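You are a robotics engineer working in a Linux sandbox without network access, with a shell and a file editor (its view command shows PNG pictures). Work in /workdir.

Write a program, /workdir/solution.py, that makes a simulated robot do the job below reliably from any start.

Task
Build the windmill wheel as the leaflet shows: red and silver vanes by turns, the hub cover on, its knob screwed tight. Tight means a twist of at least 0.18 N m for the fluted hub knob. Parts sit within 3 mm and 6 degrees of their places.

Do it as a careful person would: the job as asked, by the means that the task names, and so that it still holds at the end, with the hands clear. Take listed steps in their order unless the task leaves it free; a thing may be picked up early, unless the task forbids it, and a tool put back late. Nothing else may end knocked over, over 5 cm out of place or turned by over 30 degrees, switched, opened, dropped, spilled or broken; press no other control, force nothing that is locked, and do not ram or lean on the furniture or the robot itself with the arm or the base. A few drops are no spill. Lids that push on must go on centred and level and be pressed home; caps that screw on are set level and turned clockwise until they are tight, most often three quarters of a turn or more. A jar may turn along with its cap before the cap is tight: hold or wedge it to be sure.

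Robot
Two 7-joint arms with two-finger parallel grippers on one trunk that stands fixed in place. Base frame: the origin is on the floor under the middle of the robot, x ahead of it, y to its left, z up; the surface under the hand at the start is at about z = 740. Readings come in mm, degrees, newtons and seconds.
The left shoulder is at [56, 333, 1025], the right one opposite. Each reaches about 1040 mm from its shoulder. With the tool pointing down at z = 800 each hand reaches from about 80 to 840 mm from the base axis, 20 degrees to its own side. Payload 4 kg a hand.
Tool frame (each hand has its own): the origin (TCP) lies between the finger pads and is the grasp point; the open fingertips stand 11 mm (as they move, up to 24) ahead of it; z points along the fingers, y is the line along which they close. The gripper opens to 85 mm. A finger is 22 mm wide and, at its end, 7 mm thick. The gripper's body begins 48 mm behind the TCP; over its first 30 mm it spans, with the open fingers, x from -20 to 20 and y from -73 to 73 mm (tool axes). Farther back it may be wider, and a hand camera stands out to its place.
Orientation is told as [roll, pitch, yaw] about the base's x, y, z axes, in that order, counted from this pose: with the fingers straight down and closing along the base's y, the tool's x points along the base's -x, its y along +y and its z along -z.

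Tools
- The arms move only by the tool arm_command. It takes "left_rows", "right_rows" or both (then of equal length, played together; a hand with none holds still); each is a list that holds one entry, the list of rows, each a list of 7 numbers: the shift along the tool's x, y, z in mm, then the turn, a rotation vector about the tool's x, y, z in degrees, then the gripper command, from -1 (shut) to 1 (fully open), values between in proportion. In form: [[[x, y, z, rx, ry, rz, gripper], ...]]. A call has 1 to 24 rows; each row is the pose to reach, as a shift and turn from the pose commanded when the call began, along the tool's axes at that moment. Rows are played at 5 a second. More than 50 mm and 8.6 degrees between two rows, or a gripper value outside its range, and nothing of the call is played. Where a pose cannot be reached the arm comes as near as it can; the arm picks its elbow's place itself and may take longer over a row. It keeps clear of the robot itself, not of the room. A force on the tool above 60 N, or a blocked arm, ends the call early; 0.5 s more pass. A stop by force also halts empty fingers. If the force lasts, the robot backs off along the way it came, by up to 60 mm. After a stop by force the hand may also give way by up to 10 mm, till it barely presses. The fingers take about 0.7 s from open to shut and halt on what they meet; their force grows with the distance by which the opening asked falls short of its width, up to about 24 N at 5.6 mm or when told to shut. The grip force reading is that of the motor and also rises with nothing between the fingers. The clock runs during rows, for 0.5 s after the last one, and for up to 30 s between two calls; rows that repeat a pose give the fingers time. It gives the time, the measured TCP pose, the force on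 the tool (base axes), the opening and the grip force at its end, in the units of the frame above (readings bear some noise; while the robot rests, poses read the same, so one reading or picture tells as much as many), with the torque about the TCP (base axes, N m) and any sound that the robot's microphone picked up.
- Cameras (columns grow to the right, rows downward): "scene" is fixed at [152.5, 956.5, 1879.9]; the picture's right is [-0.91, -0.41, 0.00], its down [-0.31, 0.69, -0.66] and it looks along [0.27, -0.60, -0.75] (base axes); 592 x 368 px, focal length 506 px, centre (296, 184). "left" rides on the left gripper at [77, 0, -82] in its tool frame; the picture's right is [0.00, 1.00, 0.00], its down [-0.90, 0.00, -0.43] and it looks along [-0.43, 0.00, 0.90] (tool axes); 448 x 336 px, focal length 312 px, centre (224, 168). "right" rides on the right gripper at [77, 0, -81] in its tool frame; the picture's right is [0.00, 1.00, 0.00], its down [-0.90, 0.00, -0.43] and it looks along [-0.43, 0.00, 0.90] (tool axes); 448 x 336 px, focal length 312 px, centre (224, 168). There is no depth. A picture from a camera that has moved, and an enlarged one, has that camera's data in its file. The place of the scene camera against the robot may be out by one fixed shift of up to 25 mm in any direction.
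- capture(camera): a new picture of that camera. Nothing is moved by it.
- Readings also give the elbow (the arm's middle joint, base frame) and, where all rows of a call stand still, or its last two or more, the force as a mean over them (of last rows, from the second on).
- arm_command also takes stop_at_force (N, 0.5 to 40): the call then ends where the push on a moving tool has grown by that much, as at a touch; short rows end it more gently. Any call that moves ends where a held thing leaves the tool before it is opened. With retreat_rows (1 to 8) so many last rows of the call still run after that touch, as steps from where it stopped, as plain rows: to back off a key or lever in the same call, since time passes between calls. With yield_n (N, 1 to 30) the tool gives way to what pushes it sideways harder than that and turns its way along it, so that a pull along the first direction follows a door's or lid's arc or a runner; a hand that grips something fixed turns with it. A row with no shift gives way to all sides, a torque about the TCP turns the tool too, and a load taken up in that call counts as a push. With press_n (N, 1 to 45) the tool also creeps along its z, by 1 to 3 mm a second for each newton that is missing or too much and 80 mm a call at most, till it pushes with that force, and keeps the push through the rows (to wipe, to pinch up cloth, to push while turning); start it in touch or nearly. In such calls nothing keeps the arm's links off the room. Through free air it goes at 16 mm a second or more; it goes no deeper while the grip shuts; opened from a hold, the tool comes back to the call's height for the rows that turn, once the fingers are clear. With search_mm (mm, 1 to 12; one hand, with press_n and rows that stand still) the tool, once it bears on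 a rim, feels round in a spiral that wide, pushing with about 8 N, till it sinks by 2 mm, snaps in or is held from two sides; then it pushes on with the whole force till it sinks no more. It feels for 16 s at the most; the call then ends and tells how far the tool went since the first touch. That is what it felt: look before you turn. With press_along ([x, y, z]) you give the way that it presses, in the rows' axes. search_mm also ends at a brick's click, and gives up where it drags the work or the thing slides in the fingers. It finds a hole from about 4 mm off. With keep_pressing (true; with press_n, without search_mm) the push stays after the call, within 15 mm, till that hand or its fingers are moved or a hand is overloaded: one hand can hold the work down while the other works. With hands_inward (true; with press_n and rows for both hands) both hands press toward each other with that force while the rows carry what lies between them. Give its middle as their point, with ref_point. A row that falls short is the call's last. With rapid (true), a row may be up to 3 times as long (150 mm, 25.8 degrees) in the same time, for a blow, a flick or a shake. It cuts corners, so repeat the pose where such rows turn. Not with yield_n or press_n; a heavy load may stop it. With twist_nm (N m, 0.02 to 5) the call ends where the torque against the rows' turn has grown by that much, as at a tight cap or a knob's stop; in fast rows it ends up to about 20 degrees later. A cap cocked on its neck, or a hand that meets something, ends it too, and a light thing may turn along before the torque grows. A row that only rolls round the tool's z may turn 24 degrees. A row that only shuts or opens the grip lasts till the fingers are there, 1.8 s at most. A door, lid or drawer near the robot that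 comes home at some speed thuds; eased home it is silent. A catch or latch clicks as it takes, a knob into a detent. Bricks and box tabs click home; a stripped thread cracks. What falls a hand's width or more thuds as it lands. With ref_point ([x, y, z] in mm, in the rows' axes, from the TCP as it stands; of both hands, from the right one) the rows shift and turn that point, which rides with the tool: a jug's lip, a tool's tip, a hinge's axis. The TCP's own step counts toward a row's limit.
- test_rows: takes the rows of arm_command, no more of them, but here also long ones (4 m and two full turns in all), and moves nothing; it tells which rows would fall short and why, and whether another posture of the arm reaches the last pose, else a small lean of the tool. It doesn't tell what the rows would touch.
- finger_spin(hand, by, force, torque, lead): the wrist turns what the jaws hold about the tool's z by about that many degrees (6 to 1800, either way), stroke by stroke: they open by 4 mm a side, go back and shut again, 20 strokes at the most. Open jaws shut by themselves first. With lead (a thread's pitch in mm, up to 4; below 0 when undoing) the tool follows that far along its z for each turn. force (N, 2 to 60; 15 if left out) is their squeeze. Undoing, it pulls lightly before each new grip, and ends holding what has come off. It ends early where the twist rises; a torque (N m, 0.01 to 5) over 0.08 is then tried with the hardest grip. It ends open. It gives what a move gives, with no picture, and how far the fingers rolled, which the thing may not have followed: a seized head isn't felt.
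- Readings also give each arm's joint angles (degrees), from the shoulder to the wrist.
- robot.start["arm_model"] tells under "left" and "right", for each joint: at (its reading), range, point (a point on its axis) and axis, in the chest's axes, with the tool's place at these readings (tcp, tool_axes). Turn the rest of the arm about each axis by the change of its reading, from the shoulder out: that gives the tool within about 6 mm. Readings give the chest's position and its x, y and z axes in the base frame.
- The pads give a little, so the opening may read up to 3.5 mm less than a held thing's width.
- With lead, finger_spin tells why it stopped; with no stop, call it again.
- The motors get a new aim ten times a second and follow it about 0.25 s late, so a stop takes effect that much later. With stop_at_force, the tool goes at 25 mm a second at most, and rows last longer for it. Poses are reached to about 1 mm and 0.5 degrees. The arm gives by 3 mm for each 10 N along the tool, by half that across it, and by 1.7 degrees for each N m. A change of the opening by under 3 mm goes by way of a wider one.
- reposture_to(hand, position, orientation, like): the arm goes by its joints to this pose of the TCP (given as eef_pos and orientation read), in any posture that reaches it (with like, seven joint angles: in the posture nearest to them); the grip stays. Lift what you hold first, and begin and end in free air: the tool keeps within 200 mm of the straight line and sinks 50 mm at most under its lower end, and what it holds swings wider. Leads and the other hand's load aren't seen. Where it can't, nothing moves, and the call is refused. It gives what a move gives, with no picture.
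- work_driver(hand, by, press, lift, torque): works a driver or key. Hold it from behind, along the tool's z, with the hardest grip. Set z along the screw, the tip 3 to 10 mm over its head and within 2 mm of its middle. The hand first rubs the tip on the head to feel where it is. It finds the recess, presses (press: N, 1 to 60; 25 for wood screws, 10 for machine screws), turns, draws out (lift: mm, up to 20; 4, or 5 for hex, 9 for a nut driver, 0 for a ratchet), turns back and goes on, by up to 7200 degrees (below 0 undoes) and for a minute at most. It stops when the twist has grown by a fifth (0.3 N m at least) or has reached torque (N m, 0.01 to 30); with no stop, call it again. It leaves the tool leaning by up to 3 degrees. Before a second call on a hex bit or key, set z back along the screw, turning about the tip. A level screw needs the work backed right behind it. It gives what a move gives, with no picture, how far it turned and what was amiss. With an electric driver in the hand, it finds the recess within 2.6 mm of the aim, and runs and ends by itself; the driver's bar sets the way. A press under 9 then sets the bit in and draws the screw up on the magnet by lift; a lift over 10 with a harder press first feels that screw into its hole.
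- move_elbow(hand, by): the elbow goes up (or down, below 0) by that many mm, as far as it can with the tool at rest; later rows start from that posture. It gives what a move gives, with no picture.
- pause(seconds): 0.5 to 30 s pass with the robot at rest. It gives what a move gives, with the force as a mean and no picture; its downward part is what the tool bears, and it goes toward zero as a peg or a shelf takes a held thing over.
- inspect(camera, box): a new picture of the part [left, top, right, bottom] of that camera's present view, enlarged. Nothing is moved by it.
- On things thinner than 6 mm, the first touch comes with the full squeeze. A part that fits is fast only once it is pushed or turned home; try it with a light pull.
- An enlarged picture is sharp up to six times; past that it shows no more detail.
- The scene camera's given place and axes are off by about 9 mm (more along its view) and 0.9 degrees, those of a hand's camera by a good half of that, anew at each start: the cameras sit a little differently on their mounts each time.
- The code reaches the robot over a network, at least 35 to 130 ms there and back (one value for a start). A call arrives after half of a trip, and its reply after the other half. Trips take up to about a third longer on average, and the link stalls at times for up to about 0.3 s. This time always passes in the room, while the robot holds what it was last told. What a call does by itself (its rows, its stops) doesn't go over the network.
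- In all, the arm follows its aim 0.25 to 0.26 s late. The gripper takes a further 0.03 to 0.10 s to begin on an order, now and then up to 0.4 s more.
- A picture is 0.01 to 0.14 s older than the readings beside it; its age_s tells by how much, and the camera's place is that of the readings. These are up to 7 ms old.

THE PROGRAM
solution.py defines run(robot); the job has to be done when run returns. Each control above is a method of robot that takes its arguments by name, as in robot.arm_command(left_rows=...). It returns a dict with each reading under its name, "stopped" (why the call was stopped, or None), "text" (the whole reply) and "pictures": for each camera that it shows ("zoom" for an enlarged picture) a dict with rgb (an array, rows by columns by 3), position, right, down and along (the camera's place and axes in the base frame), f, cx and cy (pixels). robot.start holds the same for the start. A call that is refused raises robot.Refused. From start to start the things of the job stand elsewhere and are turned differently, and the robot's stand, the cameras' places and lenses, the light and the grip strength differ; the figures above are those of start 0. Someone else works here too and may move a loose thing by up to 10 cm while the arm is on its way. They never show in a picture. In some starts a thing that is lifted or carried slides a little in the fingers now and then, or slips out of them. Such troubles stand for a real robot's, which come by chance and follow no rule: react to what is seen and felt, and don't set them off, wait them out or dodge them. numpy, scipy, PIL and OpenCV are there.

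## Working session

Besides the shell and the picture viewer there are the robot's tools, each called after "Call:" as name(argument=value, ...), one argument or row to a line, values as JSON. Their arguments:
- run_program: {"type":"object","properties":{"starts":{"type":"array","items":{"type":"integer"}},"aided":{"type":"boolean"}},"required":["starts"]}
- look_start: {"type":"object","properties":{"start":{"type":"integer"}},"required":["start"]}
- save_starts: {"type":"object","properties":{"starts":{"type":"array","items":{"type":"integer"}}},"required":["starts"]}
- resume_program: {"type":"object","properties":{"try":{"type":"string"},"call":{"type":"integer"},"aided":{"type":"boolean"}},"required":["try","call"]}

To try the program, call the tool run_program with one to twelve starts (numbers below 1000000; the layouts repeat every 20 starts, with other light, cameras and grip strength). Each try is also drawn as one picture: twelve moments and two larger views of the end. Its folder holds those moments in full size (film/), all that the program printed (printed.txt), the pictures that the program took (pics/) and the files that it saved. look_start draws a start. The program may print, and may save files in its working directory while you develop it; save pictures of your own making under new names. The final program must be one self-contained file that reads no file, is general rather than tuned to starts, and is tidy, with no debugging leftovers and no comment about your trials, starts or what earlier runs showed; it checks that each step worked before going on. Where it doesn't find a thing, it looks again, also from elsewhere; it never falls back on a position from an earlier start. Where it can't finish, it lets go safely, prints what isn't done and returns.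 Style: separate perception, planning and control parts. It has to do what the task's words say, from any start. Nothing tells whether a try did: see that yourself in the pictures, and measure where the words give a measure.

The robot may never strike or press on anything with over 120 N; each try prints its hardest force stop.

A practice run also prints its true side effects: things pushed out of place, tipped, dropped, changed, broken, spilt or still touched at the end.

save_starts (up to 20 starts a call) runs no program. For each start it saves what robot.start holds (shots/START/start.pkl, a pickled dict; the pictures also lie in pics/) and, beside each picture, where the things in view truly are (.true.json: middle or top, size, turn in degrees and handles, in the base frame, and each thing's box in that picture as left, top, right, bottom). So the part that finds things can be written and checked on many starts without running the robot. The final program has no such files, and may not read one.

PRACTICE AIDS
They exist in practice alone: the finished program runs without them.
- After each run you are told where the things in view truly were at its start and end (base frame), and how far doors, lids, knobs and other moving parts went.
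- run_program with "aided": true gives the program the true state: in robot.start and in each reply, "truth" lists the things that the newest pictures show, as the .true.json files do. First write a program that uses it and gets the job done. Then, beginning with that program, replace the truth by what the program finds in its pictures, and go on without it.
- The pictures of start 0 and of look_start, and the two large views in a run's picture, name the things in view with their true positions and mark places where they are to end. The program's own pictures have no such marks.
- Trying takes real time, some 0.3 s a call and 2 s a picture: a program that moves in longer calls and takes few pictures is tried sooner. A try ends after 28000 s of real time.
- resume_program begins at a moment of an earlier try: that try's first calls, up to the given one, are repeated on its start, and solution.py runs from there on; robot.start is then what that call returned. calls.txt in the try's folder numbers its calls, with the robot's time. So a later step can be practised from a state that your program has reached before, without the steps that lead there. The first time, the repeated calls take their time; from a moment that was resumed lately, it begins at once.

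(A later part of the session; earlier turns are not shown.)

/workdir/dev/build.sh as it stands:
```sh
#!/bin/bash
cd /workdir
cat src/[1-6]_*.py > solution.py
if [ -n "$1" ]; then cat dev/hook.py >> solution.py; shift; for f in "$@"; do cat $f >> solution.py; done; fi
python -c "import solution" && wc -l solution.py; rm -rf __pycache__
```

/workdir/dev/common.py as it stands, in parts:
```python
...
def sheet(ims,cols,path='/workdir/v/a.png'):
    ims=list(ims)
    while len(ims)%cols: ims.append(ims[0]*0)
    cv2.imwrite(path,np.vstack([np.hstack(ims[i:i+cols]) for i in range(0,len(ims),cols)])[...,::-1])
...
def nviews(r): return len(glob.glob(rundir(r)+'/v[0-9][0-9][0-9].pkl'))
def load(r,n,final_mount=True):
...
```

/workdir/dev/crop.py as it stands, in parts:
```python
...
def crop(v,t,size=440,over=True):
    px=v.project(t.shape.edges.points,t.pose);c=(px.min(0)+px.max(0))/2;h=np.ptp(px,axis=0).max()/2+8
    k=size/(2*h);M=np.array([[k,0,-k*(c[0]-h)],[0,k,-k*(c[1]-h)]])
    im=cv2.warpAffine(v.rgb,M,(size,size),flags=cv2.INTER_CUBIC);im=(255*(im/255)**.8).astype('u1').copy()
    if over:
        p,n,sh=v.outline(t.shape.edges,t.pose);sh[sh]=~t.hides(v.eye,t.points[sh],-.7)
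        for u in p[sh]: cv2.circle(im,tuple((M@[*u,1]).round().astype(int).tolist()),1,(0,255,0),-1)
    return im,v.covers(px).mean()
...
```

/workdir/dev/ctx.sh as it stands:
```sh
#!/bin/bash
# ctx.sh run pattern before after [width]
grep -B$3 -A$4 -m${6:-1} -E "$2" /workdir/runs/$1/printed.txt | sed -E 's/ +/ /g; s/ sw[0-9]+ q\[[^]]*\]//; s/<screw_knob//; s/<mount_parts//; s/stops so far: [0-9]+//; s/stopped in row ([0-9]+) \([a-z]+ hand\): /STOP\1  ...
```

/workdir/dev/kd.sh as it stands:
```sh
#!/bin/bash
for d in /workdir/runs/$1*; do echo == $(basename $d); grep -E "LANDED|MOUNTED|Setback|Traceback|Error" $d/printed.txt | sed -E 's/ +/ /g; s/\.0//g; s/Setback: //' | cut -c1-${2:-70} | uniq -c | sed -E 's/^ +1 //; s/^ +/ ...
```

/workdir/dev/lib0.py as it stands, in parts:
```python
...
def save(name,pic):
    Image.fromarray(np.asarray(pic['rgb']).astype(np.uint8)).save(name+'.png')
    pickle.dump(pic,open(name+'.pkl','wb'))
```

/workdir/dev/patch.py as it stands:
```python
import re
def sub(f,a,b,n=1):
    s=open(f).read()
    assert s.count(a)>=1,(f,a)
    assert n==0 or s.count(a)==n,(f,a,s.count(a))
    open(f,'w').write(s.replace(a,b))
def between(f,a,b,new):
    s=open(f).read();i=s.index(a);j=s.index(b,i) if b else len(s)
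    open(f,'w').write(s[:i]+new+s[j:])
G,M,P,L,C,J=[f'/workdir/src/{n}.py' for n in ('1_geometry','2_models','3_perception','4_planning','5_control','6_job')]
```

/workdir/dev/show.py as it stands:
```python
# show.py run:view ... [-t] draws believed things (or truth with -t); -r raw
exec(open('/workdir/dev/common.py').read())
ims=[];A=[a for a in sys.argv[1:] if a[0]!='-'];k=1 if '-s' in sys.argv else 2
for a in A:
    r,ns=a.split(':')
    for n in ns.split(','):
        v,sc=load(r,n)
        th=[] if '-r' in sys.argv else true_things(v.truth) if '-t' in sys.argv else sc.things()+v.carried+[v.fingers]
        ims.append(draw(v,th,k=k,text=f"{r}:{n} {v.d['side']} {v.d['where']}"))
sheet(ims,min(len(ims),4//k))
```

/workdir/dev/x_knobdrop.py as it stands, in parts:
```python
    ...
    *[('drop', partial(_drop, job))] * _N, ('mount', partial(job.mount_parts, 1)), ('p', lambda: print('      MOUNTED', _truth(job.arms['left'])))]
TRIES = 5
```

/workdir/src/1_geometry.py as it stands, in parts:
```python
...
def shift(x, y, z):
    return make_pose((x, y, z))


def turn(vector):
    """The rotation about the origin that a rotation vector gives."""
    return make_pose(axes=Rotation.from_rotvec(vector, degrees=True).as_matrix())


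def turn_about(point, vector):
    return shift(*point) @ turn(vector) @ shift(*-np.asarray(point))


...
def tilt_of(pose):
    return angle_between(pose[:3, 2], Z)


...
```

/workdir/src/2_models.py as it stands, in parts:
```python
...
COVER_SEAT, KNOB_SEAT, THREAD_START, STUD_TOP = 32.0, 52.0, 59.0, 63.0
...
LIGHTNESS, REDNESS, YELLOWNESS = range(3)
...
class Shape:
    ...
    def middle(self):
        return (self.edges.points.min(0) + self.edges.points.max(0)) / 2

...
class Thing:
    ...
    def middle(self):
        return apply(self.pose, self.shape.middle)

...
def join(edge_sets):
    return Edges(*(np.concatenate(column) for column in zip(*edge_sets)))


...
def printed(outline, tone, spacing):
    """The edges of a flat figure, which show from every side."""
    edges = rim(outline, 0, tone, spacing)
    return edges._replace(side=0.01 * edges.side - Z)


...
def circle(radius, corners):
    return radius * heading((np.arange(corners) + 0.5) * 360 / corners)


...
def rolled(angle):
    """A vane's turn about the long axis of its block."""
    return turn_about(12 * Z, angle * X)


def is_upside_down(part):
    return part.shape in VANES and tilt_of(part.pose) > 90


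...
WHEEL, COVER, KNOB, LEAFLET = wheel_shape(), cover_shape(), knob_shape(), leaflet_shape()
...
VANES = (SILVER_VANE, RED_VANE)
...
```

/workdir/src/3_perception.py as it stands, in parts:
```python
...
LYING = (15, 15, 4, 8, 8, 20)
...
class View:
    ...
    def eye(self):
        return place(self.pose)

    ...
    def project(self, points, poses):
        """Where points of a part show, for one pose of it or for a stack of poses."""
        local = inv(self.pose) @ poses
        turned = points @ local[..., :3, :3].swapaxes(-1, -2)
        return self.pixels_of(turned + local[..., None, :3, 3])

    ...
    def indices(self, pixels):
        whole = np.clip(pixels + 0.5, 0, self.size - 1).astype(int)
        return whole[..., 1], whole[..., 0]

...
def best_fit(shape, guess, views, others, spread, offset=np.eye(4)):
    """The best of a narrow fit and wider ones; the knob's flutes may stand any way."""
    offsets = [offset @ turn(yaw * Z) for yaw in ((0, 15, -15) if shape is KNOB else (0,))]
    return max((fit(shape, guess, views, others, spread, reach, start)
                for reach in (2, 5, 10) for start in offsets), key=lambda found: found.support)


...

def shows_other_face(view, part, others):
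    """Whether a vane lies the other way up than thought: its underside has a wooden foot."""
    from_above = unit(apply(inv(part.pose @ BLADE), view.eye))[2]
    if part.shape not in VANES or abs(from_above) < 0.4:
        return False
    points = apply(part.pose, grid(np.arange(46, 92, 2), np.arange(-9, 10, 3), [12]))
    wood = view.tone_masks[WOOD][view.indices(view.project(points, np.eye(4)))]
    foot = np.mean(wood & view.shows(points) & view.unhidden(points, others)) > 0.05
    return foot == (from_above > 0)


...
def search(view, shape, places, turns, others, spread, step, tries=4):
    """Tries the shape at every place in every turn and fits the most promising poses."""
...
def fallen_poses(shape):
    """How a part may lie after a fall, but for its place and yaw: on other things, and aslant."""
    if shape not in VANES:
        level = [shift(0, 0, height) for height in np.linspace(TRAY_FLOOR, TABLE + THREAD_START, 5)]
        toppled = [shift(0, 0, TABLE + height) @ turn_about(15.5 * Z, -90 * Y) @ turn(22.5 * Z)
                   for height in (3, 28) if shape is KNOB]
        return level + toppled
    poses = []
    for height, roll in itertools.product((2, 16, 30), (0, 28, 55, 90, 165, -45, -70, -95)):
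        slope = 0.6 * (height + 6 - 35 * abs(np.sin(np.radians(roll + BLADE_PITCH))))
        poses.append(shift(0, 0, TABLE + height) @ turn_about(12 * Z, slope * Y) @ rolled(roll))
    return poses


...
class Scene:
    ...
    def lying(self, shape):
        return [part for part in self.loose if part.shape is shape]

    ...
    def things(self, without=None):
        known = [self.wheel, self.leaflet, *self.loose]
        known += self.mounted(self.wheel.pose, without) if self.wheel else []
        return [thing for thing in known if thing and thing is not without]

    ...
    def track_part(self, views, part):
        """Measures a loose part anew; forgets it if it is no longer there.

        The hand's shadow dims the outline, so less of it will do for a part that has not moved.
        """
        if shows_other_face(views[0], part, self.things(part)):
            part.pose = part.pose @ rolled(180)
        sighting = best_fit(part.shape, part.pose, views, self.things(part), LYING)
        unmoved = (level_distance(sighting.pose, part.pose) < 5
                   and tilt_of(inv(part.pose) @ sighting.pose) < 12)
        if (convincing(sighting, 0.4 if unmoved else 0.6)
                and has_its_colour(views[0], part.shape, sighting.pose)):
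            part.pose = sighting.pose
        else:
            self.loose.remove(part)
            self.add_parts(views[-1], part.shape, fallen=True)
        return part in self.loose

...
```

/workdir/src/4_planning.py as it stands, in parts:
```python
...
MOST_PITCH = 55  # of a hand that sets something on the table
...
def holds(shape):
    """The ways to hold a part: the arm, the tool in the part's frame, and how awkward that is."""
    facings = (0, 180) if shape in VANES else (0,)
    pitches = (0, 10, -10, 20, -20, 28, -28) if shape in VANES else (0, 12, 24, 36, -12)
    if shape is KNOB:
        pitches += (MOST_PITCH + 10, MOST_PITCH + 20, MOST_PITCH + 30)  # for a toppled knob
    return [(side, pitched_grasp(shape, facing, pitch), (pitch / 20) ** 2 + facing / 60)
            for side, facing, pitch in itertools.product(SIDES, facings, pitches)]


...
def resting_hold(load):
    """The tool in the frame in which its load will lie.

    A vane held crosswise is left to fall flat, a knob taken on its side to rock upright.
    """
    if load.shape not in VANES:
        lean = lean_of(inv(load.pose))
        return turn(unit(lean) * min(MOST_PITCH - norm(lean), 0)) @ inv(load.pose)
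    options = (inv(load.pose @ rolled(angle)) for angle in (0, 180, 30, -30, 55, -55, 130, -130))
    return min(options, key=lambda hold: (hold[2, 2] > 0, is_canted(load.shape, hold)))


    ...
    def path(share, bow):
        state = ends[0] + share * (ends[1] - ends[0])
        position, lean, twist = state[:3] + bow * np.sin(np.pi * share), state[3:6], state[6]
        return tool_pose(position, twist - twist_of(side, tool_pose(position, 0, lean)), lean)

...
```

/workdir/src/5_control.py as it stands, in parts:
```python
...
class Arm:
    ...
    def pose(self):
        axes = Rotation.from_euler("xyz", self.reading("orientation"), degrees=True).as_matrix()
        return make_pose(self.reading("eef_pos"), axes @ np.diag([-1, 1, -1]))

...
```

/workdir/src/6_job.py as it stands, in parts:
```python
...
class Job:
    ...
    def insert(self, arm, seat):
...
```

```bash
cd /workdir && cat dev/common.py && cat > /tmp/flip.py <<'E'
import sys,re,glob
sys.path.insert(0,'dev')
from common import *
from multiprocessing import Pool
jobs=[]
for f in sorted(glob.glob('runs/03[0-3]*/printed.txt'))+sorted(glob.glob('runs/027*/printed.txt')):
    L=open(f).read().split('\n'); run=f'{int(f[5:8])}.{f.split("start")[1].split("/")[0]}'
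    for i,l in enumerate(L):
        m=re.search(r'FIT track_part ([\d.]+)/(\d+) knob \[.*?tilt ([\d.]+)( ERR.*true tilt (\d+))?',l)
        if m and 'view_from' not in L[i-2] and float(m[1])>0.4 and float(m[3])<30:
            v=re.search(r'view (\d+)',L[i-1])
            if v: jobs.append((run,int(v[1]),int(m[5] or -1)))
def go(j):
    run,n,tt=j
    v1,_=load(run,n-1); v2,sc=load(run,n)
    ks=sc.lying(KNOB)
    if not ks: return ''
    k=ks[0]; out=f'{run}:{n} true {tt}'
    for views in ([v1],[v1,v2]):
        for g in (k.pose,k.pose@turn_about(15.5*Z,180*X)):
            s=best_fit(KNOB,g,views,sc.things(k),LYING); out+=f' {s.support:.2f} z{Thing(KNOB,s.pose).middle[2]:.1f} t{tilt_of(s.pose):.0f}'
        out+=' |'
    return out
with Pool(4) as p: print('\n'.join(sorted(p.map(go,jobs),key=lambda s:s.split()[2] if s else '')))
E
dev/build.sh; time python /tmp/flip.py
```

```text
import pickle,json,glob,sys,time,os
for f in sorted(glob.glob('/workdir/src/[1-6]_*.py')): exec(compile(open(f).read(),f,'exec'))
np.set_printoptions(precision=2,suppress=True,linewidth=170)
def tool_of(pos,ori): return make_pose(pos,Rotation.from_euler('xyz',ori,degrees=True).as_matrix()@np.diag([-1.,1,-1]))
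def shot_view(s,side):
    st=pickle.load(open(f'/workdir/shots/{s}/start.pkl','rb'))
    v=View(st['pictures'][side],np.eye(4),Thing(hand_shape(85,False),tool_of(st[side+'_eef_pos'],st[side+'_orientation'])))
    v.rgb=st['pictures'][side]['rgb'];v.truth=json.load(open(f'/workdir/shots/{s}/pics/000_{side}.true.json'))['things'];return v
def old_view(path,mount=np.eye(4)):
    P=pickle.load(open(path,'rb'));v=View(P,mount,Thing(hand_shape(round(P['w']),False),make_pose(P['p'],P['R'])));v.rgb=P['rgb'];v.truth=P['truth'];return v
def draw(v,things,others=(),k=2,text='',gamma=.8):
    im=cv2.resize(v.rgb,None,fx=k,fy=k,interpolation=cv2.INTER_CUBIC);im=(255*(im/255)**gamma).astype('u1').copy()
    for t in things:
        th=Thing(t.shape,t.pose)
        if t.shape.name=='hand':
            px,n,sh=v.outline(t.shape.edges,t.pose)
            for u in px[sh]: cv2.circle(im,tuple(((u+.5)*k).astype(int).tolist()),1,(0,255,255),-1)
            continue
        m=match_edges(v,th,others,2)
        for u,n,o,w in zip(m.pixels,m.normals,m.offsets,m.weights):
            u=u-n*o;cv2.circle(im,tuple(((u+.5)*k).astype(int).tolist()),1 if k>1 else 0,(0,255,0) if w>.5 and abs(o)<1.2 else (255,0,255),-1)
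        if hasattr(t,'support'):
            u=v.project(np.zeros((1,3)),t.pose)[0];cv2.putText(im,f'{t.shape.name[:3]} {t.support:.2f}/{t.count}',tuple((np.clip(u,10,[380,330])*k).astype(int).tolist()),0,.4,(255,255,0))
    cv2.putText(im,text,(3,12),0,.45,(255,255,0));return im
def sheet(ims,cols,path='/workdir/v/a.png'):
    ims=list(ims)
    while len(ims)%cols: ims.append(ims[0]*0)
    cv2.imwrite(path,np.vstack([np.hstack(ims[i:i+cols]) for i in range(0,len(ims),cols)])[...,::-1])
def txt(p): return f'{place(p).round(1)} yaw {yaw_of(p):.1f} tilt {tilt_of(p):.1f}'
NAMES={'windmill wheel frame':WHEEL,'red windmill vane':RED_VANE,'silver windmill vane':SILVER_VANE,'windmill hub cover':COVER,'fluted hub knob':KNOB,'windmill leaflet':LEAFLET}
CENTRE={WHEEL:(0,0,31.5),RED_VANE:(43.9,0,12.2),SILVER_VANE:(43.9,0,12.2),COVER:(0,0,10),KNOB:(0,0,12),LEAFLET:(96,0,132.5)}
def true_things(truth):
    out=[]
    for t in truth or []:
        if t['name'] in NAMES:
            sh=NAMES[t['name']];th=Thing(sh,level_pose(t['centre'],t['yaw']+(90 if sh is LEAFLET else 0))@shift(*-np.array(CENTRE[sh])));th.tilt=t['tilt'];out.append(th)
    return out
BYNAME={s.name:s for s in (WHEEL,RED_VANE,SILVER_VANE,COVER,KNOB,LEAFLET)}
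def rundir(r):
    a=str(r).split('.');return glob.glob(f'/workdir/runs/{int(a[0]):03d}_start'+(a[1] if len(a)>1 else '*'))[0]
def rec(r,n): return pickle.load(open(f'{rundir(r)}/v{int(n):03d}.pkl','rb'))
def nviews(r): return len(glob.glob(rundir(r)+'/v[0-9][0-9][0-9].pkl'))
def load(r,n,final_mount=True):
    d=rec(r,n);p=d['pic'];p['rgb']=cv2.imdecode(np.frombuffer(p['png'],np.uint8),1)
    mount=(rec(r,nviews(r)-1) if final_mount else d)['mounts'][d['side']]
    v=View(p,mount,Thing(hand_shape(round(d['width']),False),d['tool']));v.rgb=p['rgb'];v.truth=d['truth'];v.d=d
    sc=Scene()
    if d['wheel'] is not None: sc.wheel=Thing(WHEEL,d['wheel'])
    if d['leaflet'] is not None: sc.leaflet=Thing(LEAFLET,d['leaflet'])
    sc.loose=[Thing(BYNAME[n],p) for n,p in d['loose']]
    if 'tab' in d: sc.table=np.unpackbits(d['tab'])[:len(sc.bare)]>0
    elif len(d['table']): sc.extend_table(namedtuple('T','points')(d['table']))
    if 'bare' in d: sc.bare=np.unpackbits(d['bare'])[:len(sc.bare)]>0
    for s,f,o in zip(sc.seats,d['filled'],d['offsets']): s.filled=f;s.offset=o
    l=d['loads'][d['side']];v.load=l and Thing(BYNAME[l[0]],l[1]);v.carried=[Thing(v.load.shape,d['tool']@v.load.pose)] if l else []
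    return v,sc
def pic_view(path,width=85,mount=np.eye(4)):
    p=json.load(open(path.replace('.png','.json')));p['rgb']=cv2.imread(path)[...,::-1].copy()
    cam=make_pose(p['position'],np.column_stack([p[k] for k in ('right','down','along')]))
    tool=cam@inv(make_pose(CAMERA_PLACE,np.column_stack([(0,1,0),(-.9026,0,-.4305),(-.4305,0,.9026)])))
    v=View(p,mount,Thing(hand_shape(width,False),tool));v.rgb=p['rgb'];v.tool=tool;return v
2048 solution.py
30.2008:52 true -1 0.82 z755.2 t5 0.52 z760.7 t175 | 0.70 z752.0 t2 0.46 z759.2 t174 |
30.2010:54 true -1 0.88 z757.3 t1 0.59 z764.4 t177 | 0.87 z757.1 t1 0.59 z764.2 t178 |
30.2011:56 true -1 0.95 z751.6 t1 0.62 z756.8 t168 | 0.90 z752.1 t2 0.55 z760.0 t170 |
30.2012:55 true -1 0.93 z757.3 t2 0.60 z762.6 t163 | 0.91 z757.4 t2 0.54 z764.3 t178 |
30.2013:52 true -1 0.96 z755.1 t1 0.60 z759.6 t163 | 0.90 z755.6 t2 0.54 z762.6 t178 |
30.2013:60 true -1 0.94 z814.2 t17 0.61 z820.5 t164 | 0.87 z814.2 t17 0.57 z821.2 t166 |
30.2014:51 true -1 0.94 z757.0 t1 0.64 z764.3 t178 | 0.82 z756.6 t1 0.50 z763.8 t179 |
30.2015:51 true -1 0.93 z756.5 t1 0.62 z763.3 t177 | 0.76 z756.3 t1 0.51 z763.4 t179 |
30.2016:52 true -1 0.94 z752.4 t1 0.62 z758.2 t172 | 0.88 z752.1 t0 0.57 z759.1 t177 |
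30.2017:52 true -1 0.95 z753.0 t0 0.63 z759.3 t169 | 0.86 z751.7 t1 0.45 z758.3 t172 |
30.2018:54 true -1 0.92 z756.4 t1 0.64 z763.6 t179 | 0.85 z756.4 t1 0.54 z763.1 t175 |
30.2019:51 true -1 0.84 z757.3 t1 0.57 z764.6 t179 | 0.73 z756.7 t1 0.46 z763.8 t176 |
27.1001:51 true -1 0.94 z756.6 t1 0.63 z763.7 t174 | 0.84 z756.5 t1 0.49 z763.4 t174 |
27.1102:66 true -1 0.70 z759.2 t6 0.48 z766.1 t170 | 0.64 z759.2 t6 0.46 z764.7 t176 |
27.1311:61 true -1 0.96 z753.1 t0 0.63 z758.5 t169 | 0.93 z753.0 t2 0.56 z760.5 t173 |
27.204:55 true -1 0.93 z756.5 t1 0.64 z763.6 t175 | 0.81 z756.0 t2 0.54 z763.1 t171 |
27.306:51 true -1 0.92 z753.2 t0 0.62 z759.6 t170 | 0.86 z752.7 t3 0.53 z759.6 t172 |
27.407:53 true -1 0.92 z752.1 t1 0.61 z759.0 t175 | 0.90 z751.8 t1 0.60 z758.9 t177 |
27.508:55 true -1 0.79 z753.8 t1 0.52 z761.0 t179 | 0.57 z753.0 t1 0.38 z759.7 t174 |
27.508:58 true -1 0.84 z756.7 t11 0.55 z761.3 t177 | 0.68 z752.8 t3 0.48 z760.2 t177 |
27.610:51 true -1 0.81 z758.0 t5 0.54 z764.7 t177 | 0.63 z756.7 t0 0.38 z763.8 t174 |
27.714:51 true -1 0.93 z756.0 t0 0.62 z762.7 t170 | 0.89 z756.1 t0 0.50 z763.1 t177 |
27.816:51 true -1 0.95 z753.2 t0 0.64 z760.1 t173 | 0.89 z753.2 t1 0.59 z760.3 t177 |
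27.919:54 true -1 0.86 z756.7 t1 0.59 z764.0 t176 | 0.79 z756.1 t1 0.47 z763.3 t178 |
31.44:14 true 0 0.92 z757.2 t3 0.63 z764.3 t179 | 0.72 z756.0 t1 0.49 z763.4 t172 |
31.45:14 true 0 0.88 z756.6 t1 0.59 z763.8 t178 | 0.86 z756.6 t1 0.52 z763.7 t179 |
31.46:14 true 0 0.94 z751.9 t1 0.64 z758.7 t173 | 0.87 z751.8 t2 0.52 z758.9 t177 |
31.46:17 true 0 0.95 z752.4 t1 0.64 z759.1 t175 | 0.94 z752.9 t0 0.62 z759.9 t177 |
31.46:21 true 0 0.68 z811.7 t3 0.46 z818.4 t178 | 0.63 z810.8 t3 0.40 z817.8 t178 |
31.47:17 true 0 0.96 z753.2 t0 0.63 z759.4 t170 | 0.91 z753.3 t1 0.58 z760.4 t175 |
31.47:20 true 0 0.94 z752.8 t0 0.62 z759.4 t171 | 0.91 z752.7 t1 0.59 z759.8 t176 |
31.47:24 true 0 0.69 z812.6 t2 0.45 z819.7 t180 | 0.59 z812.0 t2 0.41 z819.3 t179 |
32.44:14 true 0 0.93 z757.3 t1 0.63 z764.3 t179 | 0.73 z755.9 t1 0.49 z762.8 t175 |
32.44:17 true 0 0.94 z757.1 t1 0.63 z764.3 t179 | 0.85 z756.5 t2 0.55 z763.6 t173 |
32.44:22 true 0 0.90 z757.2 t2 0.61 z764.2 t174 | 0.83 z756.0 t1 0.55 z762.9 t176 |
32.44:45 true 0 0.93 z756.9 t1 0.62 z764.2 t178 | 0.86 z756.6 t1 0.52 z763.8 t179 |
32.44:48 true 0 0.94 z757.2 t2 0.63 z764.4 t179 | 0.83 z756.3 t1 0.55 z763.0 t175 |
32.46:14 true 0 0.92 z752.6 t2 0.63 z759.2 t176 | 0.86 z751.8 t2 0.56 z758.5 t175 |
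32.46:17 true 0 0.93 z752.2 t1 0.63 z759.5 t178 | 0.80 z751.8 t2 0.52 z758.5 t175 |
32.46:20 true 0 0.94 z751.9 t1 0.64 z759.2 t178 | 0.84 z751.8 t2 0.55 z758.7 t176 |
32.46:23 true 0 0.95 z751.9 t1 0.65 z759.1 t176 | 0.83 z751.7 t1 0.53 z758.6 t176 |
32.46:28 true 0 0.95 z752.9 t1 0.63 z759.5 t174 | 0.93 z752.9 t0 0.62 z760.0 t176 |
32.46:31 true 0 0.94 z752.1 t1 0.64 z759.3 t179 | 0.86 z751.7 t2 0.53 z758.4 t176 |
32.57:14 true 0 0.95 z753.4 t1 0.63 z759.4 t173 | 0.82 z751.9 t2 0.46 z758.9 t175 |
33.46:14 true 0 0.92 z752.4 t2 0.62 z759.0 t176 | 0.82 z751.8 t3 0.55 z758.2 t172 |
33.48:14 true 0 0.83 z753.3 t1 0.55 z760.8 t176 | 0.70 z752.5 t0 0.46 z759.2 t175 |
33.48:19 true 0 0.93 z753.7 t1 0.62 z760.7 t176 | 0.86 z752.4 t2 0.56 z759.5 t177 |
33.48:25 true 0 0.94 z753.4 t1 0.61 z759.0 t168 | 0.89 z753.0 t2 0.57 z759.8 t174 |
33.48:33 true 0 0.92 z757.6 t2 0.62 z765.1 t177 | 0.84 z756.5 t1 0.52 z763.3 t176 |
33.57:14 true 0 0.96 z753.4 t1 0.63 z759.2 t172 | 0.88 z752.3 t2 0.52 z759.4 t176 |
33.57:17 true 0 0.83 z755.6 t5 0.51 z760.3 t170 | 0.76 z753.8 t4 0.50 z759.4 t167 |
33.57:22 true 0 0.86 z757.1 t1 0.56 z764.3 t179 | 0.83 z757.0 t2 0.54 z764.0 t179 |
33.57:25 true 0 0.93 z753.2 t2 0.63 z760.3 t177 | 0.85 z752.2 t3 0.54 z758.9 t175 |
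33.57:28 true 0 0.93 z753.1 t1 0.63 z760.1 t177 | 0.81 z752.2 t2 0.54 z758.9 t177 |
33.57:31 true 0 0.93 z753.0 t1 0.63 z760.2 t176 | 0.90 z752.9 t1 0.56 z759.8 t175 |
33.57:42 true 0 0.93 z752.3 t2 0.64 z759.2 t176 | 0.81 z751.7 t1 0.54 z758.2 t174 |
33.48:22 true 16 0.77 z756.1 t15 0.53 z762.4 t162 | 0.76 z755.5 t15 0.47 z762.6 t166 |
33.57:34 true 162 0.89 z750.3 t15 0.68 z757.0 t161 | 0.68 z750.2 t17 0.62 z757.1 t160 |
32.44:28 true 180 0.92 z751.4 t3 0.71 z758.5 t179 | 0.78 z749.9 t1 0.69 z756.7 t179 |
32.44:31 true 180 0.91 z751.1 t3 0.77 z757.8 t179 | 0.72 z750.2 t1 0.67 z756.7 t179 |
32.44:34 true 180 0.93 z751.2 t3 0.75 z758.3 t179 | 0.74 z750.3 t1 0.70 z756.9 t179 |
32.44:51 true 180 0.93 z746.7 t2 0.78 z753.5 t179 | 0.79 z746.2 t2 0.74 z752.9 t179 |
33.46:17 true 180 0.94 z745.9 t2 0.75 z753.0 t179 | 0.74 z745.7 t4 0.64 z752.2 t180 |
33.46:20 true 180 0.67 z751.8 t5 0.50 z758.1 t179 | 0.60 z750.3 t2 0.49 z757.2 t179 |
33.46:23 true 180 0.95 z745.8 t1 0.70 z753.3 t179 | 0.78 z745.7 t1 0.66 z752.4 t179 |
33.46:26 true 180 0.95 z746.2 t1 0.73 z753.6 t179 | 0.73 z745.8 t1 0.64 z752.5 t179 |
33.46:29 true 180 0.95 z745.5 t1 0.64 z752.5 t175 | 0.80 z745.7 t1 0.63 z752.4 t180 |
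33.48:28 true 180 0.93 z751.5 t2 0.75 z758.6 t179 | 0.77 z751.3 t3 0.65 z757.8 t179 |
33.57:37 true 180 0.95 z747.1 t1 0.75 z754.5 t179 | 0.83 z746.4 t2 0.72 z753.2 t179 |
33.46:34 true 60 0.61 z751.3 t17 0.51 z754.0 t160 | 0.48 z753.6 t11 0.40 z760.0 t173 |
33.46:37 true 60 0.70 z748.6 t12 0.47 z755.8 t171 | 0.42 z748.4 t14 0.31 z756.0 t177 |
33.46:40 true 60 0.70 z747.8 t15 0.45 z754.7 t166 | 0.46 z753.2 t9 0.34 z759.2 t161 |
33.46:43 true 60 0.61 z749.3 t7 0.46 z757.4 t173 | 0.49 z753.7 t8 0.39 z759.1 t172 |
31.44:54 true 90 0.54 z754.4 t18 0.45 z751.1 t150 | 0.45 z758.1 t18 0.33 z762.0 t175 |
real	0m52.004s
user	1m39.101s
sys	0m0.514s
```

```bash
cd /workdir && python - <<'E'
import sys
sys.path.insert(0,'dev')
from common import *
ims=[]
for r,n in (('32.44',27),('32.44',30),('33.46',16),('33.57',36),('33.48',27),('32.44',16),('33.46',13),('33.57',24),('33.48',18),('33.46',36)):
    v,_=load(r,n); _,sc=load(r,n+1); k=sc.lying(KNOB)[0]
    u=v.project(k.middle[None],np.eye(4))[0]
    c=cv2.getRectSubPix(v.rgb,(90,90),tuple(u.tolist()))
    ims.append((255*(cv2.resize(c,None,fx=2.4,fy=2.4,interpolation=cv2.INTER_CUBIC)/255)**.6).astype('u1'))
sheet(ims,5,'/workdir/v/flip.png')
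E
```

```text
(no output)
```

View /workdir/v/flip.png

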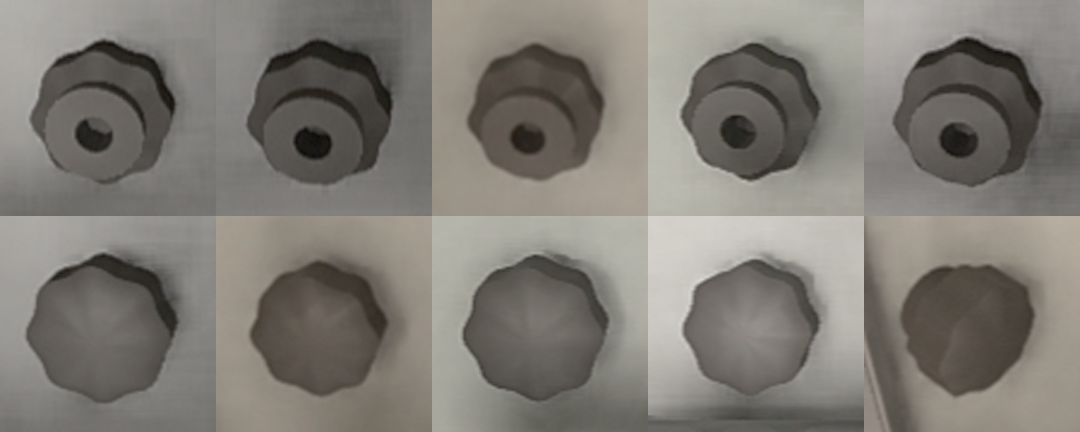

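```bash
cd /workdir && mkdir -p bak/s9 && cp src/*.py bak/s9/ && python - <<'E'
exec(open('dev/patch.py').read())
sub(M,'''def is_upside_down(part):
    return part.shape in VANES and tilt_of(part.pose) > 90
''','''def tipped(angle):
    """The knob's turn about the middle of its head."""
    return turn_about(15.5 * Z, -angle * Y)


def is_upside_down(part):
    return part.shape in VANES and tilt_of(part.pose) > 90
''')
sub(P,'turn_about(15.5 * Z, -90 * Y) @ turn(22.5 * Z)','tipped(90) @ turn(22.5 * Z)')
between(P,'def shows_other_face','    from_above = unit','''def shows_bore(view, foot):
    """Whether the picture has the knob's dark bore where its foot would be."""
    middle, around = (view.channels[LIGHTNESS][view.indices(view.project(circle(radius, 16), foot))]
                      for radius in (1.5, 7.5))
    return np.median(middle) < 0.75 * np.percentile(around, 25)


def shows_other_face(view, part, others):
    """Whether a part lies the other way up than thought; a vane's underside has a wooden foot."""
    if part.shape is KNOB:
        return tilt_of(part.pose) < 30 and shows_bore(view, part.pose @ tipped(180))
''')
sub(P,'''            part.pose = part.pose @ rolled(180)
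        sighting''','''            part.pose = part.pose @ (tipped(180) if part.shape is KNOB else rolled(180))
        sighting''')
sub(L,'''    if shape is KNOB:
        pitches += (MOST_PITCH + 10, MOST_PITCH + 20, MOST_PITCH + 30)  # for a toppled knob
''','''    if shape is KNOB:  # it may lie on its side or stand on its head
        pitches += tuple(MOST_PITCH + extra for extra in (10, 20, 30, 90))
''')
E
cat > /tmp/bore.py <<'E'
import sys,re,glob
sys.path.insert(0,'dev')
from common import *
from multiprocessing import Pool
jobs=[]
for f in sorted(glob.glob('runs/03[0-3]*/printed.txt'))+sorted(glob.glob('runs/027*/printed.txt')):
    L=open(f).read().split('\n'); run=f'{int(f[5:8])}.{f.split("start")[1].split("/")[0]}'
    for i,l in enumerate(L):
        m=re.search(r'FIT track_part ([\d.]+)/(\d+) knob \[.*?tilt ([\d.]+)( ERR.*true tilt (\d+))?',l)
        if m and float(m[1])>0.4 and float(m[3])<30:
            v=re.search(r'view (\d+)',L[i-1])
            if v: jobs.append((run,int(v[1]),int(m[5] or 0),'view_from' in L[i-2]))
    if run[:2] in('27','30'): jobs+=[(run,nviews(run)-k,-1,True) for k in (1,2)]
def ratio(view,foot):
    middle, around = (view.channels[LIGHTNESS][view.indices(view.project(circle(radius, 16), foot))] for radius in (1.5, 7.5))
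    return np.median(middle)/np.percentile(around, 25)
def go(j):
    run,n,tt,first=j
    v,sc=load(run,n)
    if not first: v,_=load(run,n-1)
    ks=sc.lying(KNOB) if tt>=0 else [Thing(KNOB,sc.wheel.pose@shift(0,0,KNOB_SEAT))]
    return (tt,first,ratio(v,ks[0].pose@tipped(180)) if ks else np.nan)
with Pool(4) as p: R=p.map(go,jobs)
for key in sorted({r[:2] for r in R}): print(key,np.sort([r[2] for r in R if r[:2]==key]))
E
python /tmp/bore.py
```

```text
(-1, True) [1.06 1.06 1.09 1.12 1.15 1.17 1.17 1.18 1.19 1.2  1.2  1.2  1.21 1.21 1.21 1.21 1.24 1.24 1.24 1.24 1.25 1.25 1.25 1.25 1.25 1.26 1.26 1.26 1.26 1.26 1.27 1.27 1.27
 1.28 1.29 1.29 1.29 1.31 1.31 1.32 1.32 1.33 1.33 1.33 1.35 2.49]
(0, False) [1.07 1.08 1.08 1.08 1.09 1.1  1.11 1.11 1.11 1.11 1.11 1.12 1.12 1.12 1.12 1.13 1.14 1.14 1.14 1.15 1.16 1.16 1.16 1.16 1.17 1.17 1.18 1.2  1.21 1.21 1.23 1.23 1.23
 1.23 1.23 1.23 1.23 1.24 1.24 1.24 1.25 1.25 1.26 1.26 1.27 1.27 1.27 1.29 1.29 1.29 1.3  1.31 1.33 1.36 1.37 1.38]
(0, True) [1.03 1.05 1.06 1.08 1.08 1.09 1.09 1.1  1.1  1.11 1.11 1.12 1.14 1.14 1.15 1.15 1.15 1.15 1.15 1.15 1.16 1.16 1.16 1.18 1.19 1.19 1.19 1.2  1.2  1.2  1.21 1.22 1.22
 1.22 1.23 1.24 1.25 1.25 1.26 1.26 1.26 1.26 1.28 1.28 1.29 1.3  1.3  1.3  1.3  1.3  1.3  1.31 1.31 1.33 1.34 1.35 1.37]
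(16, False) [1.27]
(16, True) [1.25]
(60, False) [1.06 1.14 1.18 1.27]
(60, True) [1.05 1.18 1.25 1.28 1.29]
(90, False) [1.45]
(90, True) [0.96 1.07 1.17 1.23]
(94, True) [1.73]
(162, False) [0.37]
(162, True) [1.28]
(180, False) [0.11 0.11 0.14 0.14 0.16 0.17 0.18 0.23 0.26 0.29 0.32]
(180, True) [0.12 0.13 0.15 0.15 0.16 0.18 0.21 0.33 0.35 0.53 0.69 1.17]
```

```bash
cd /workdir && python - <<'E'
exec(open('dev/patch.py').read())
sub(L,'''    A vane held crosswise is left to fall flat, a knob taken on its side to rock upright.
''','''    A vane held crosswise is left to fall flat. A knob taken on its head is laid on its side,
    and one taken on its side is left to rock upright.
''')
E
sed -i 's/^TRIES = 5/TRIES = 7/' dev/x_knobdrop.py; awk 'length > 100' src/*.py; dev/build.sh dev dev/x_knobdrop.py
```

```text
2159 solution.py
```

Call:
run_program(
  starts=[44,46,57],
  aided=true,
)

```text
start 44: the program ran to its end; ended at 415 s after 189 calls; force stops 0; side effects: none; picture: runs/034_start44/film.png
truly, at the start (base frame, mm): windmill wheel frame middle [579.0, 61.0, 771.0], turned -16.0 degrees; silver windmill vane middle [529.0, 535.0, 756.0], turned 92.0 degrees; red windmill vane middle [526.0, 332.0, 756.0], turned -6.0 degrees; silver windmill vane middle [535.0, 415.0, 756.0], turned -6.0 degrees; red windmill vane middle [585.0, -157.0, 756.0], turned 3.0 degrees; silver windmill vane middle [691.0, 482.0, 756.0], turned -6.0 degrees; red windmill vane middle [682.0, 399.0, 756.0], turned -6.0 degrees; silver windmill vane middle [536.0, -363.0, 756.0], turned 8.0 degrees; red windmill vane middle [524.0, -280.0, 756.0], turned 8.0 degrees; windmill hub cover middle [687.0, -280.0, 754.0], turned 132.0 degrees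; fluted hub knob middle [644.0, 311.0, 756.0], turned -117.0 degrees; windmill vane tray middle [613.0, 407.0, 747.0], turned -96.0 degrees; windmill parts tray middle [602.0, -269.0, 747.0], turned -82.0 degrees
truly, at the end (base frame, mm): windmill wheel frame middle [579.0, 61.0, 771.0], turned -16.0 degrees; silver windmill vane middle [529.0, 535.0, 756.0], turned 92.0 degrees; red windmill vane middle [526.0, 332.0, 756.0], turned -6.0 degrees; silver windmill vane middle [535.0, 415.0, 756.0], turned -6.0 degrees; red windmill vane middle [585.0, -157.0, 756.0], turned 3.0 degrees; silver windmill vane middle [691.0, 482.0, 756.0], turned -6.0 degrees; red windmill vane middle [682.0, 401.0, 756.0], turned -10.0 degrees; silver windmill vane middle [536.0, -363.0, 756.0], turned 8.0 degrees; red windmill vane middle [524.0, -280.0, 756.0], turned 8.0 degrees; windmill hub cover middle [687.0, -280.0, 754.0], turned 132.0 degrees; fluted hub knob middle [614.0, 400.0, 759.0], turned 86.0 degrees; windmill vane tray middle [613.0, 406.0, 747.0], turned -96.0 degrees; windmill parts tray middle [602.0, -269.0, 747.0], turned -82.0 degrees
                                                                                                                                                                                                                                                                                                                                                                                                                                                                                                                                                                                                                                                                                                                                                                                                                                                                                                                                                                                                                                                                                                                                                                                                                                                                               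                                                                                                                                                                                                                                                                                                                                                                                                                                                                                                                                                                                                                                                                                                                                                                                                                                                                                                                                                                                                                                                                                                                                                                                                                                                                                                    
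cpu 74 views 42

start 46: the program ran to its end; ended at 573 s after 314 calls; force stops 0; side effects: none; picture: runs/034_start46/film.png
truly, at the start (base frame, mm): windmill wheel frame middle [603.0, 10.0, 771.0], turned -88.0 degrees; silver windmill vane middle [552.0, 464.0, 756.0], turned 2.0 degrees; red windmill vane middle [557.0, 297.0, 756.0], turned 2.0 degrees; silver windmill vane middle [554.0, 381.0, 756.0], turned 2.0 degrees; red windmill vane middle [459.0, -208.0, 756.0], turned 171.0 degrees; silver windmill vane middle [698.0, 469.0, 756.0], turned 2.0 degrees; red windmill vane middle [708.0, 352.0, 756.0], turned -58.0 degrees; silver windmill vane middle [502.0, -413.0, 756.0], turned -4.0 degrees; red windmill vane middle [509.0, -329.0, 756.0], turned -4.0 degrees; windmill hub cover middle [668.0, -297.0, 754.0], turned -156.0 degrees; fluted hub knob middle [566.0, 190.0, 752.0], turned 75.0 degrees; windmill vane tray middle [632.0, 383.0, 747.0], turned -88.0 degrees; windmill parts tray middle [587.0, -335.0, 747.0], turned -94.0 degrees
truly, at the end (base frame, mm): windmill wheel frame middle [604.0, 6.0, 771.0], turned -91.0 degrees; silver windmill vane middle [552.0, 465.0, 756.0], turned 2.0 degrees; red windmill vane middle [557.0, 298.0, 756.0], turned 2.0 degrees; silver windmill vane middle [554.0, 381.0, 756.0], turned 2.0 degrees; red windmill vane middle [459.0, -208.0, 756.0], turned 171.0 degrees; silver windmill vane middle [699.0, 469.0, 756.0], turned 2.0 degrees; red windmill vane middle [708.0, 352.0, 756.0], turned -58.0 degrees; silver windmill vane middle [502.0, -413.0, 756.0], turned -4.0 degrees; red windmill vane middle [509.0, -329.0, 756.0], turned -4.0 degrees; windmill hub cover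 middle [668.0, -297.0, 754.0], turned -156.0 degrees; fluted hub knob middle [604.0, 6.0, 811.0], turned 135.0 degrees; windmill parts tray middle [587.0, -335.0, 747.0], turned -94.0 degrees; windmill vane tray middle [632.0, 384.0, 747.0], turned -88.0 degrees
                                                                                                                                                                                                                                                                                                                                                                                                                                                                                                                                                                                                                                                                                                                                                                                                                                                                                                                                                                                                                                                                                                                                                                                                                                                                                                                                                                                                                                                                                                                                                                                                                                                                                                                                                                                                                                                                                                                                                                                                                                                                                                                                                                                                                        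                                                                                                                                                                                                                                                                                                                                                           
cpu 85 views 55

start 57: the program ran to its end; ended at 142 s after 79 calls; force stops 0; side effects: none; picture: runs/034_start57/film.png
truly, at the start (base frame, mm): windmill wheel frame middle [620.0, -22.0, 771.0], turned -91.0 degrees; silver windmill vane middle [517.0, 419.0, 756.0], turned 0.0 degrees; red windmill vane middle [608.0, 183.0, 754.0], turned -179.0 degrees; silver windmill vane middle [517.0, 335.0, 756.0], turned 0.0 degrees; red windmill vane middle [563.0, -239.0, 756.0], turned -18.0 degrees; silver windmill vane middle [664.0, 419.0, 756.0], turned 0.0 degrees; red windmill vane middle [664.0, 335.0, 756.0], turned 0.0 degrees; silver windmill vane middle [512.0, -398.0, 756.0], turned -18.0 degrees; red windmill vane middle [537.0, -318.0, 756.0], turned -18.0 degrees; windmill hub cover middle [700.0, -309.0, 754.0], turned 177.0 degrees; fluted hub knob middle [708.0, 151.0, 752.0], turned 32.0 degrees; windmill vane tray middle [595.0, 335.0, 747.0], turned -90.0 degrees; windmill parts tray middle [612.0, -342.0, 747.0], turned -108.0 degrees
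truly, at the end (base frame, mm): windmill wheel frame middle [620.0, -22.0, 771.0], turned -91.0 degrees; silver windmill vane middle [517.0, 419.0, 756.0], turned 0.0 degrees; red windmill vane middle [608.0, 183.0, 754.0], turned -179.0 degrees; silver windmill vane middle [517.0, 335.0, 756.0], turned 0.0 degrees; red windmill vane middle [563.0, -239.0, 756.0], turned -18.0 degrees; silver windmill vane middle [664.0, 419.0, 756.0], turned 0.0 degrees; red windmill vane middle [664.0, 335.0, 756.0], turned 0.0 degrees; silver windmill vane middle [512.0, -398.0, 756.0], turned -18.0 degrees; red windmill vane middle [537.0, -318.0, 756.0], turned -18.0 degrees; fluted hub knob middle [823.0, 164.0, 752.0], turned 86.0 degrees; windmill vane tray middle [595.0, 335.0, 747.0], turned -90.0 degrees; windmill parts tray middle [612.0, -342.0, 747.0], turned -108.0 degrees
                                                                                                                                                                                                                                                                                                                                                                                                                                                                                                                                                                                                                                                                                                                                                                                                                                                                                                                                                                                                                                                                                                                                                                                                                                                                                                                                                                                                                                                                                                                                                                        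                                                                                                                                                                                                                                                                                                                                                                                                                                                                                                                                                                                                                                                                                                                                                                                                                                                                                                                                                                                                           
cpu 36 views 29
```

```bash
cd /workdir && dev/kd.sh 034 70 50
```

```text
== 034_start44
MOUNTED taking [((644, 311, 756), 0, -117)] True
LANDED [((623, 193, 752), 180, 7)]
MOUNTED taking [((623, 193, 752), 180, 7)] False
relay
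MOUNTED taking [((666, 231, 755), 90, -28)] False
relay
MOUNTED taking [((660, 220, 752), 0, -41)] True
LANDED [((605, 311, 759), 90, -115)]
MOUNTED taking [((605, 311, 759), 90, -115)] False
relay
the knob does not lie where it was seen before
MOUNTED taking [((638, 317, 756), 0, 173)] True
LANDED [((614, 400, 759), 90, 86)]
7 the knob does not lie where it was seen before
== 034_start46
MOUNTED taking [((566, 190, 752), 0, 75)] True
LANDED [((573, 201, 752), 180, -102)]
MOUNTED taking [((573, 201, 752), 180, -102)] False
relay
MOUNTED taking [((599, 168, 755), 90, 157)] False
relay
MOUNTED taking [((601, 181, 752), 0, -2)] True
LANDED [((573, 165, 752), 0, -1)]
MOUNTED taking [((573, 165, 752), 0, -1)] True
LANDED [((403, 144, 752), 180, 114)]
MOUNTED taking [((403, 144, 752), 180, 114)] False
relay
MOUNTED taking [((410, 170, 756), 94, -25)] False
relay
MOUNTED taking [((419, 180, 752), 0, -88)] True
LANDED [((546, 196, 752), 0, -89)]
MOUNTED taking [((546, 196, 752), 0, -89)] True
LANDED [((500, 105, 755), 60, -174)]
MOUNTED taking [((500, 105, 755), 60, -174)] True
LANDED [((580, 158, 755), 90, 82)]
MOUNTED taking [((580, 158, 755), 90, 82)] False
relay
MOUNTED taking [((580, 215, 756), 94, -160)] False
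relay
MOUNTED taking [((580, 219, 752), 0, 139)] True
LANDED [((545, 212, 752), 0, 135)]
MOUNTED taking [((545, 212, 752), 0, 135)] True
LANDED [((440, 160, 755), 90, 174)]
the knob first has to lie elsewhere
MOUNTED [((604, 6, 811), 0, 135)]
== 034_start57
MOUNTED taking [((708, 151, 752), 0, 32)] True
LANDED [((823, 164, 752), 180, 86)]
the knob cannot be gripped as planned
no knob can be gripped
the knob cannot be gripped as planned
no knob can be gripped
the knob cannot be gripped as planned
no knob can be gripped
the knob cannot be gripped as planned
```

```bash
cd /workdir && dev/ctx.sh 034_start44 "LANDED \[\(\(614" 0 24 150; python dev/show.py 34.44:27,28
```

```text
 LANDED [((614.0, 400.0, 759.0), 90, 86.0)]
[121] 247s l travel<send<view_from n14 [ 631.7 353.4 1014.7] f-90 l26 w84.6 F[ 0.6 -0.6 -0.4] T-0.01
[122] view 28 left view_from<overhead_views<look_for
 SEEN 0.79/86 knob [626.1 400.2 754.4] yaw 95.5 tilt 95.6 ERR [ 0.2 1.2 -5.8] dyaw 9.5 true tilt 90
 SEEN 0.79/85 knob [626. 400.6 752.8] yaw 96.4 tilt 96.9 ERR [ 0.2 1.7 -7.6] dyaw 10.4 true tilt 90
[123] move_elbow {'hand': 'left', 'by': 200} None ['left hand out of reach, approached as far as the arm can: row 1']
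[124] 261s l travel<send<view_from n23 [625.2 407.9 902.6] f80 l12 w84.6 F[0.4 0. 0. ] T0.0
[125] 264s l travel<send<view_from n14 [619. 437.1 839.6] f175 l11 w84.6 F[-0.1 0.1 0.6] T-0.03
[126] view 29 left reach_for
 FIT track_part 0.48/69 knob [620.3 401.3 764.2] yaw 40.4 tilt 69.7 ERR [-4.6 3.7 9.3] dyaw -0.6 true tilt 90
Setback: the knob does not lie where it was seen before
[127] 267s l move<rise<free_hands n2 [619.3 436.9 845.6] f175 l11 w84.6 F[ 0.6 0.4 -0.4] T0.0
[128] 272s l travel<send<view_from n23 [616.2 438.5 952.2] f6 l17 w84.6 F[-0.5 0. -0.1] T0.01
[129] 276s l travel<send<view_from n14 [ 615.4 436.7 1012.3] f-90 l26 w84.6 F[ 0.6 0.1 -0.5] T0.02
[130] view 30 left view_from<overhead_views<look_for
 SEEN 0.77/87 knob [626.3 399. 755.4] yaw 72.8 tilt 84.8 ERR [ 0.4 -0.3 -2.5] dyaw -13.2 true tilt 90
 SEEN 0.77/81 knob [626.3 399. 751. ] yaw 60.5 tilt 83.1 ERR [ 0.4 -0.2 -6.6] dyaw 19.5 true tilt 90
[131] 285s l travel<send<view_from n23 [617.2 434.9 902.5] f81 l11 w84.6 F[-0.3 -0.4 0.5] T0.0
[132] 288s l travel<send<view_from n14 [619.6 435.3 840.2] f176 l10 w84.6 F[-0.2 -0.9 0.2] T-0.02
[133] view 31 left reach_for
 FIT track_part 0.53/64 knob [626.1 398.5 755.8] yaw 46.3 tilt 66.7 ERR [1.3 0.5 1.6] dyaw 5.3 true tilt 90
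Setback: the knob does not lie where it was seen before
[134] 291s l move<rise<free_hands n2 [618.4 434.7 844.7] f176 l10 w84.6 F[-0.4 -0.9 0.1] T-0.01
[135] 296s l travel<send<view_from n23 [616.3 434.6 953. ] f6 l17 w84.6 F[-0.1 0.1 -0.5] T-0.01
[136] 299s l travel<send<view_from n14 [ 614.2 433.2 1012.9] f-90 l26 w84.6 F[-0.3 0. 0.4] T0.01
```

```bash
cd /workdir && python dev/show.py 34.44:29 && python -c "
from PIL import Image
m=Image.open('v/a.png');m.crop((0,0,896,672)).save('v/b.png')"
```

```text
(no output)
```

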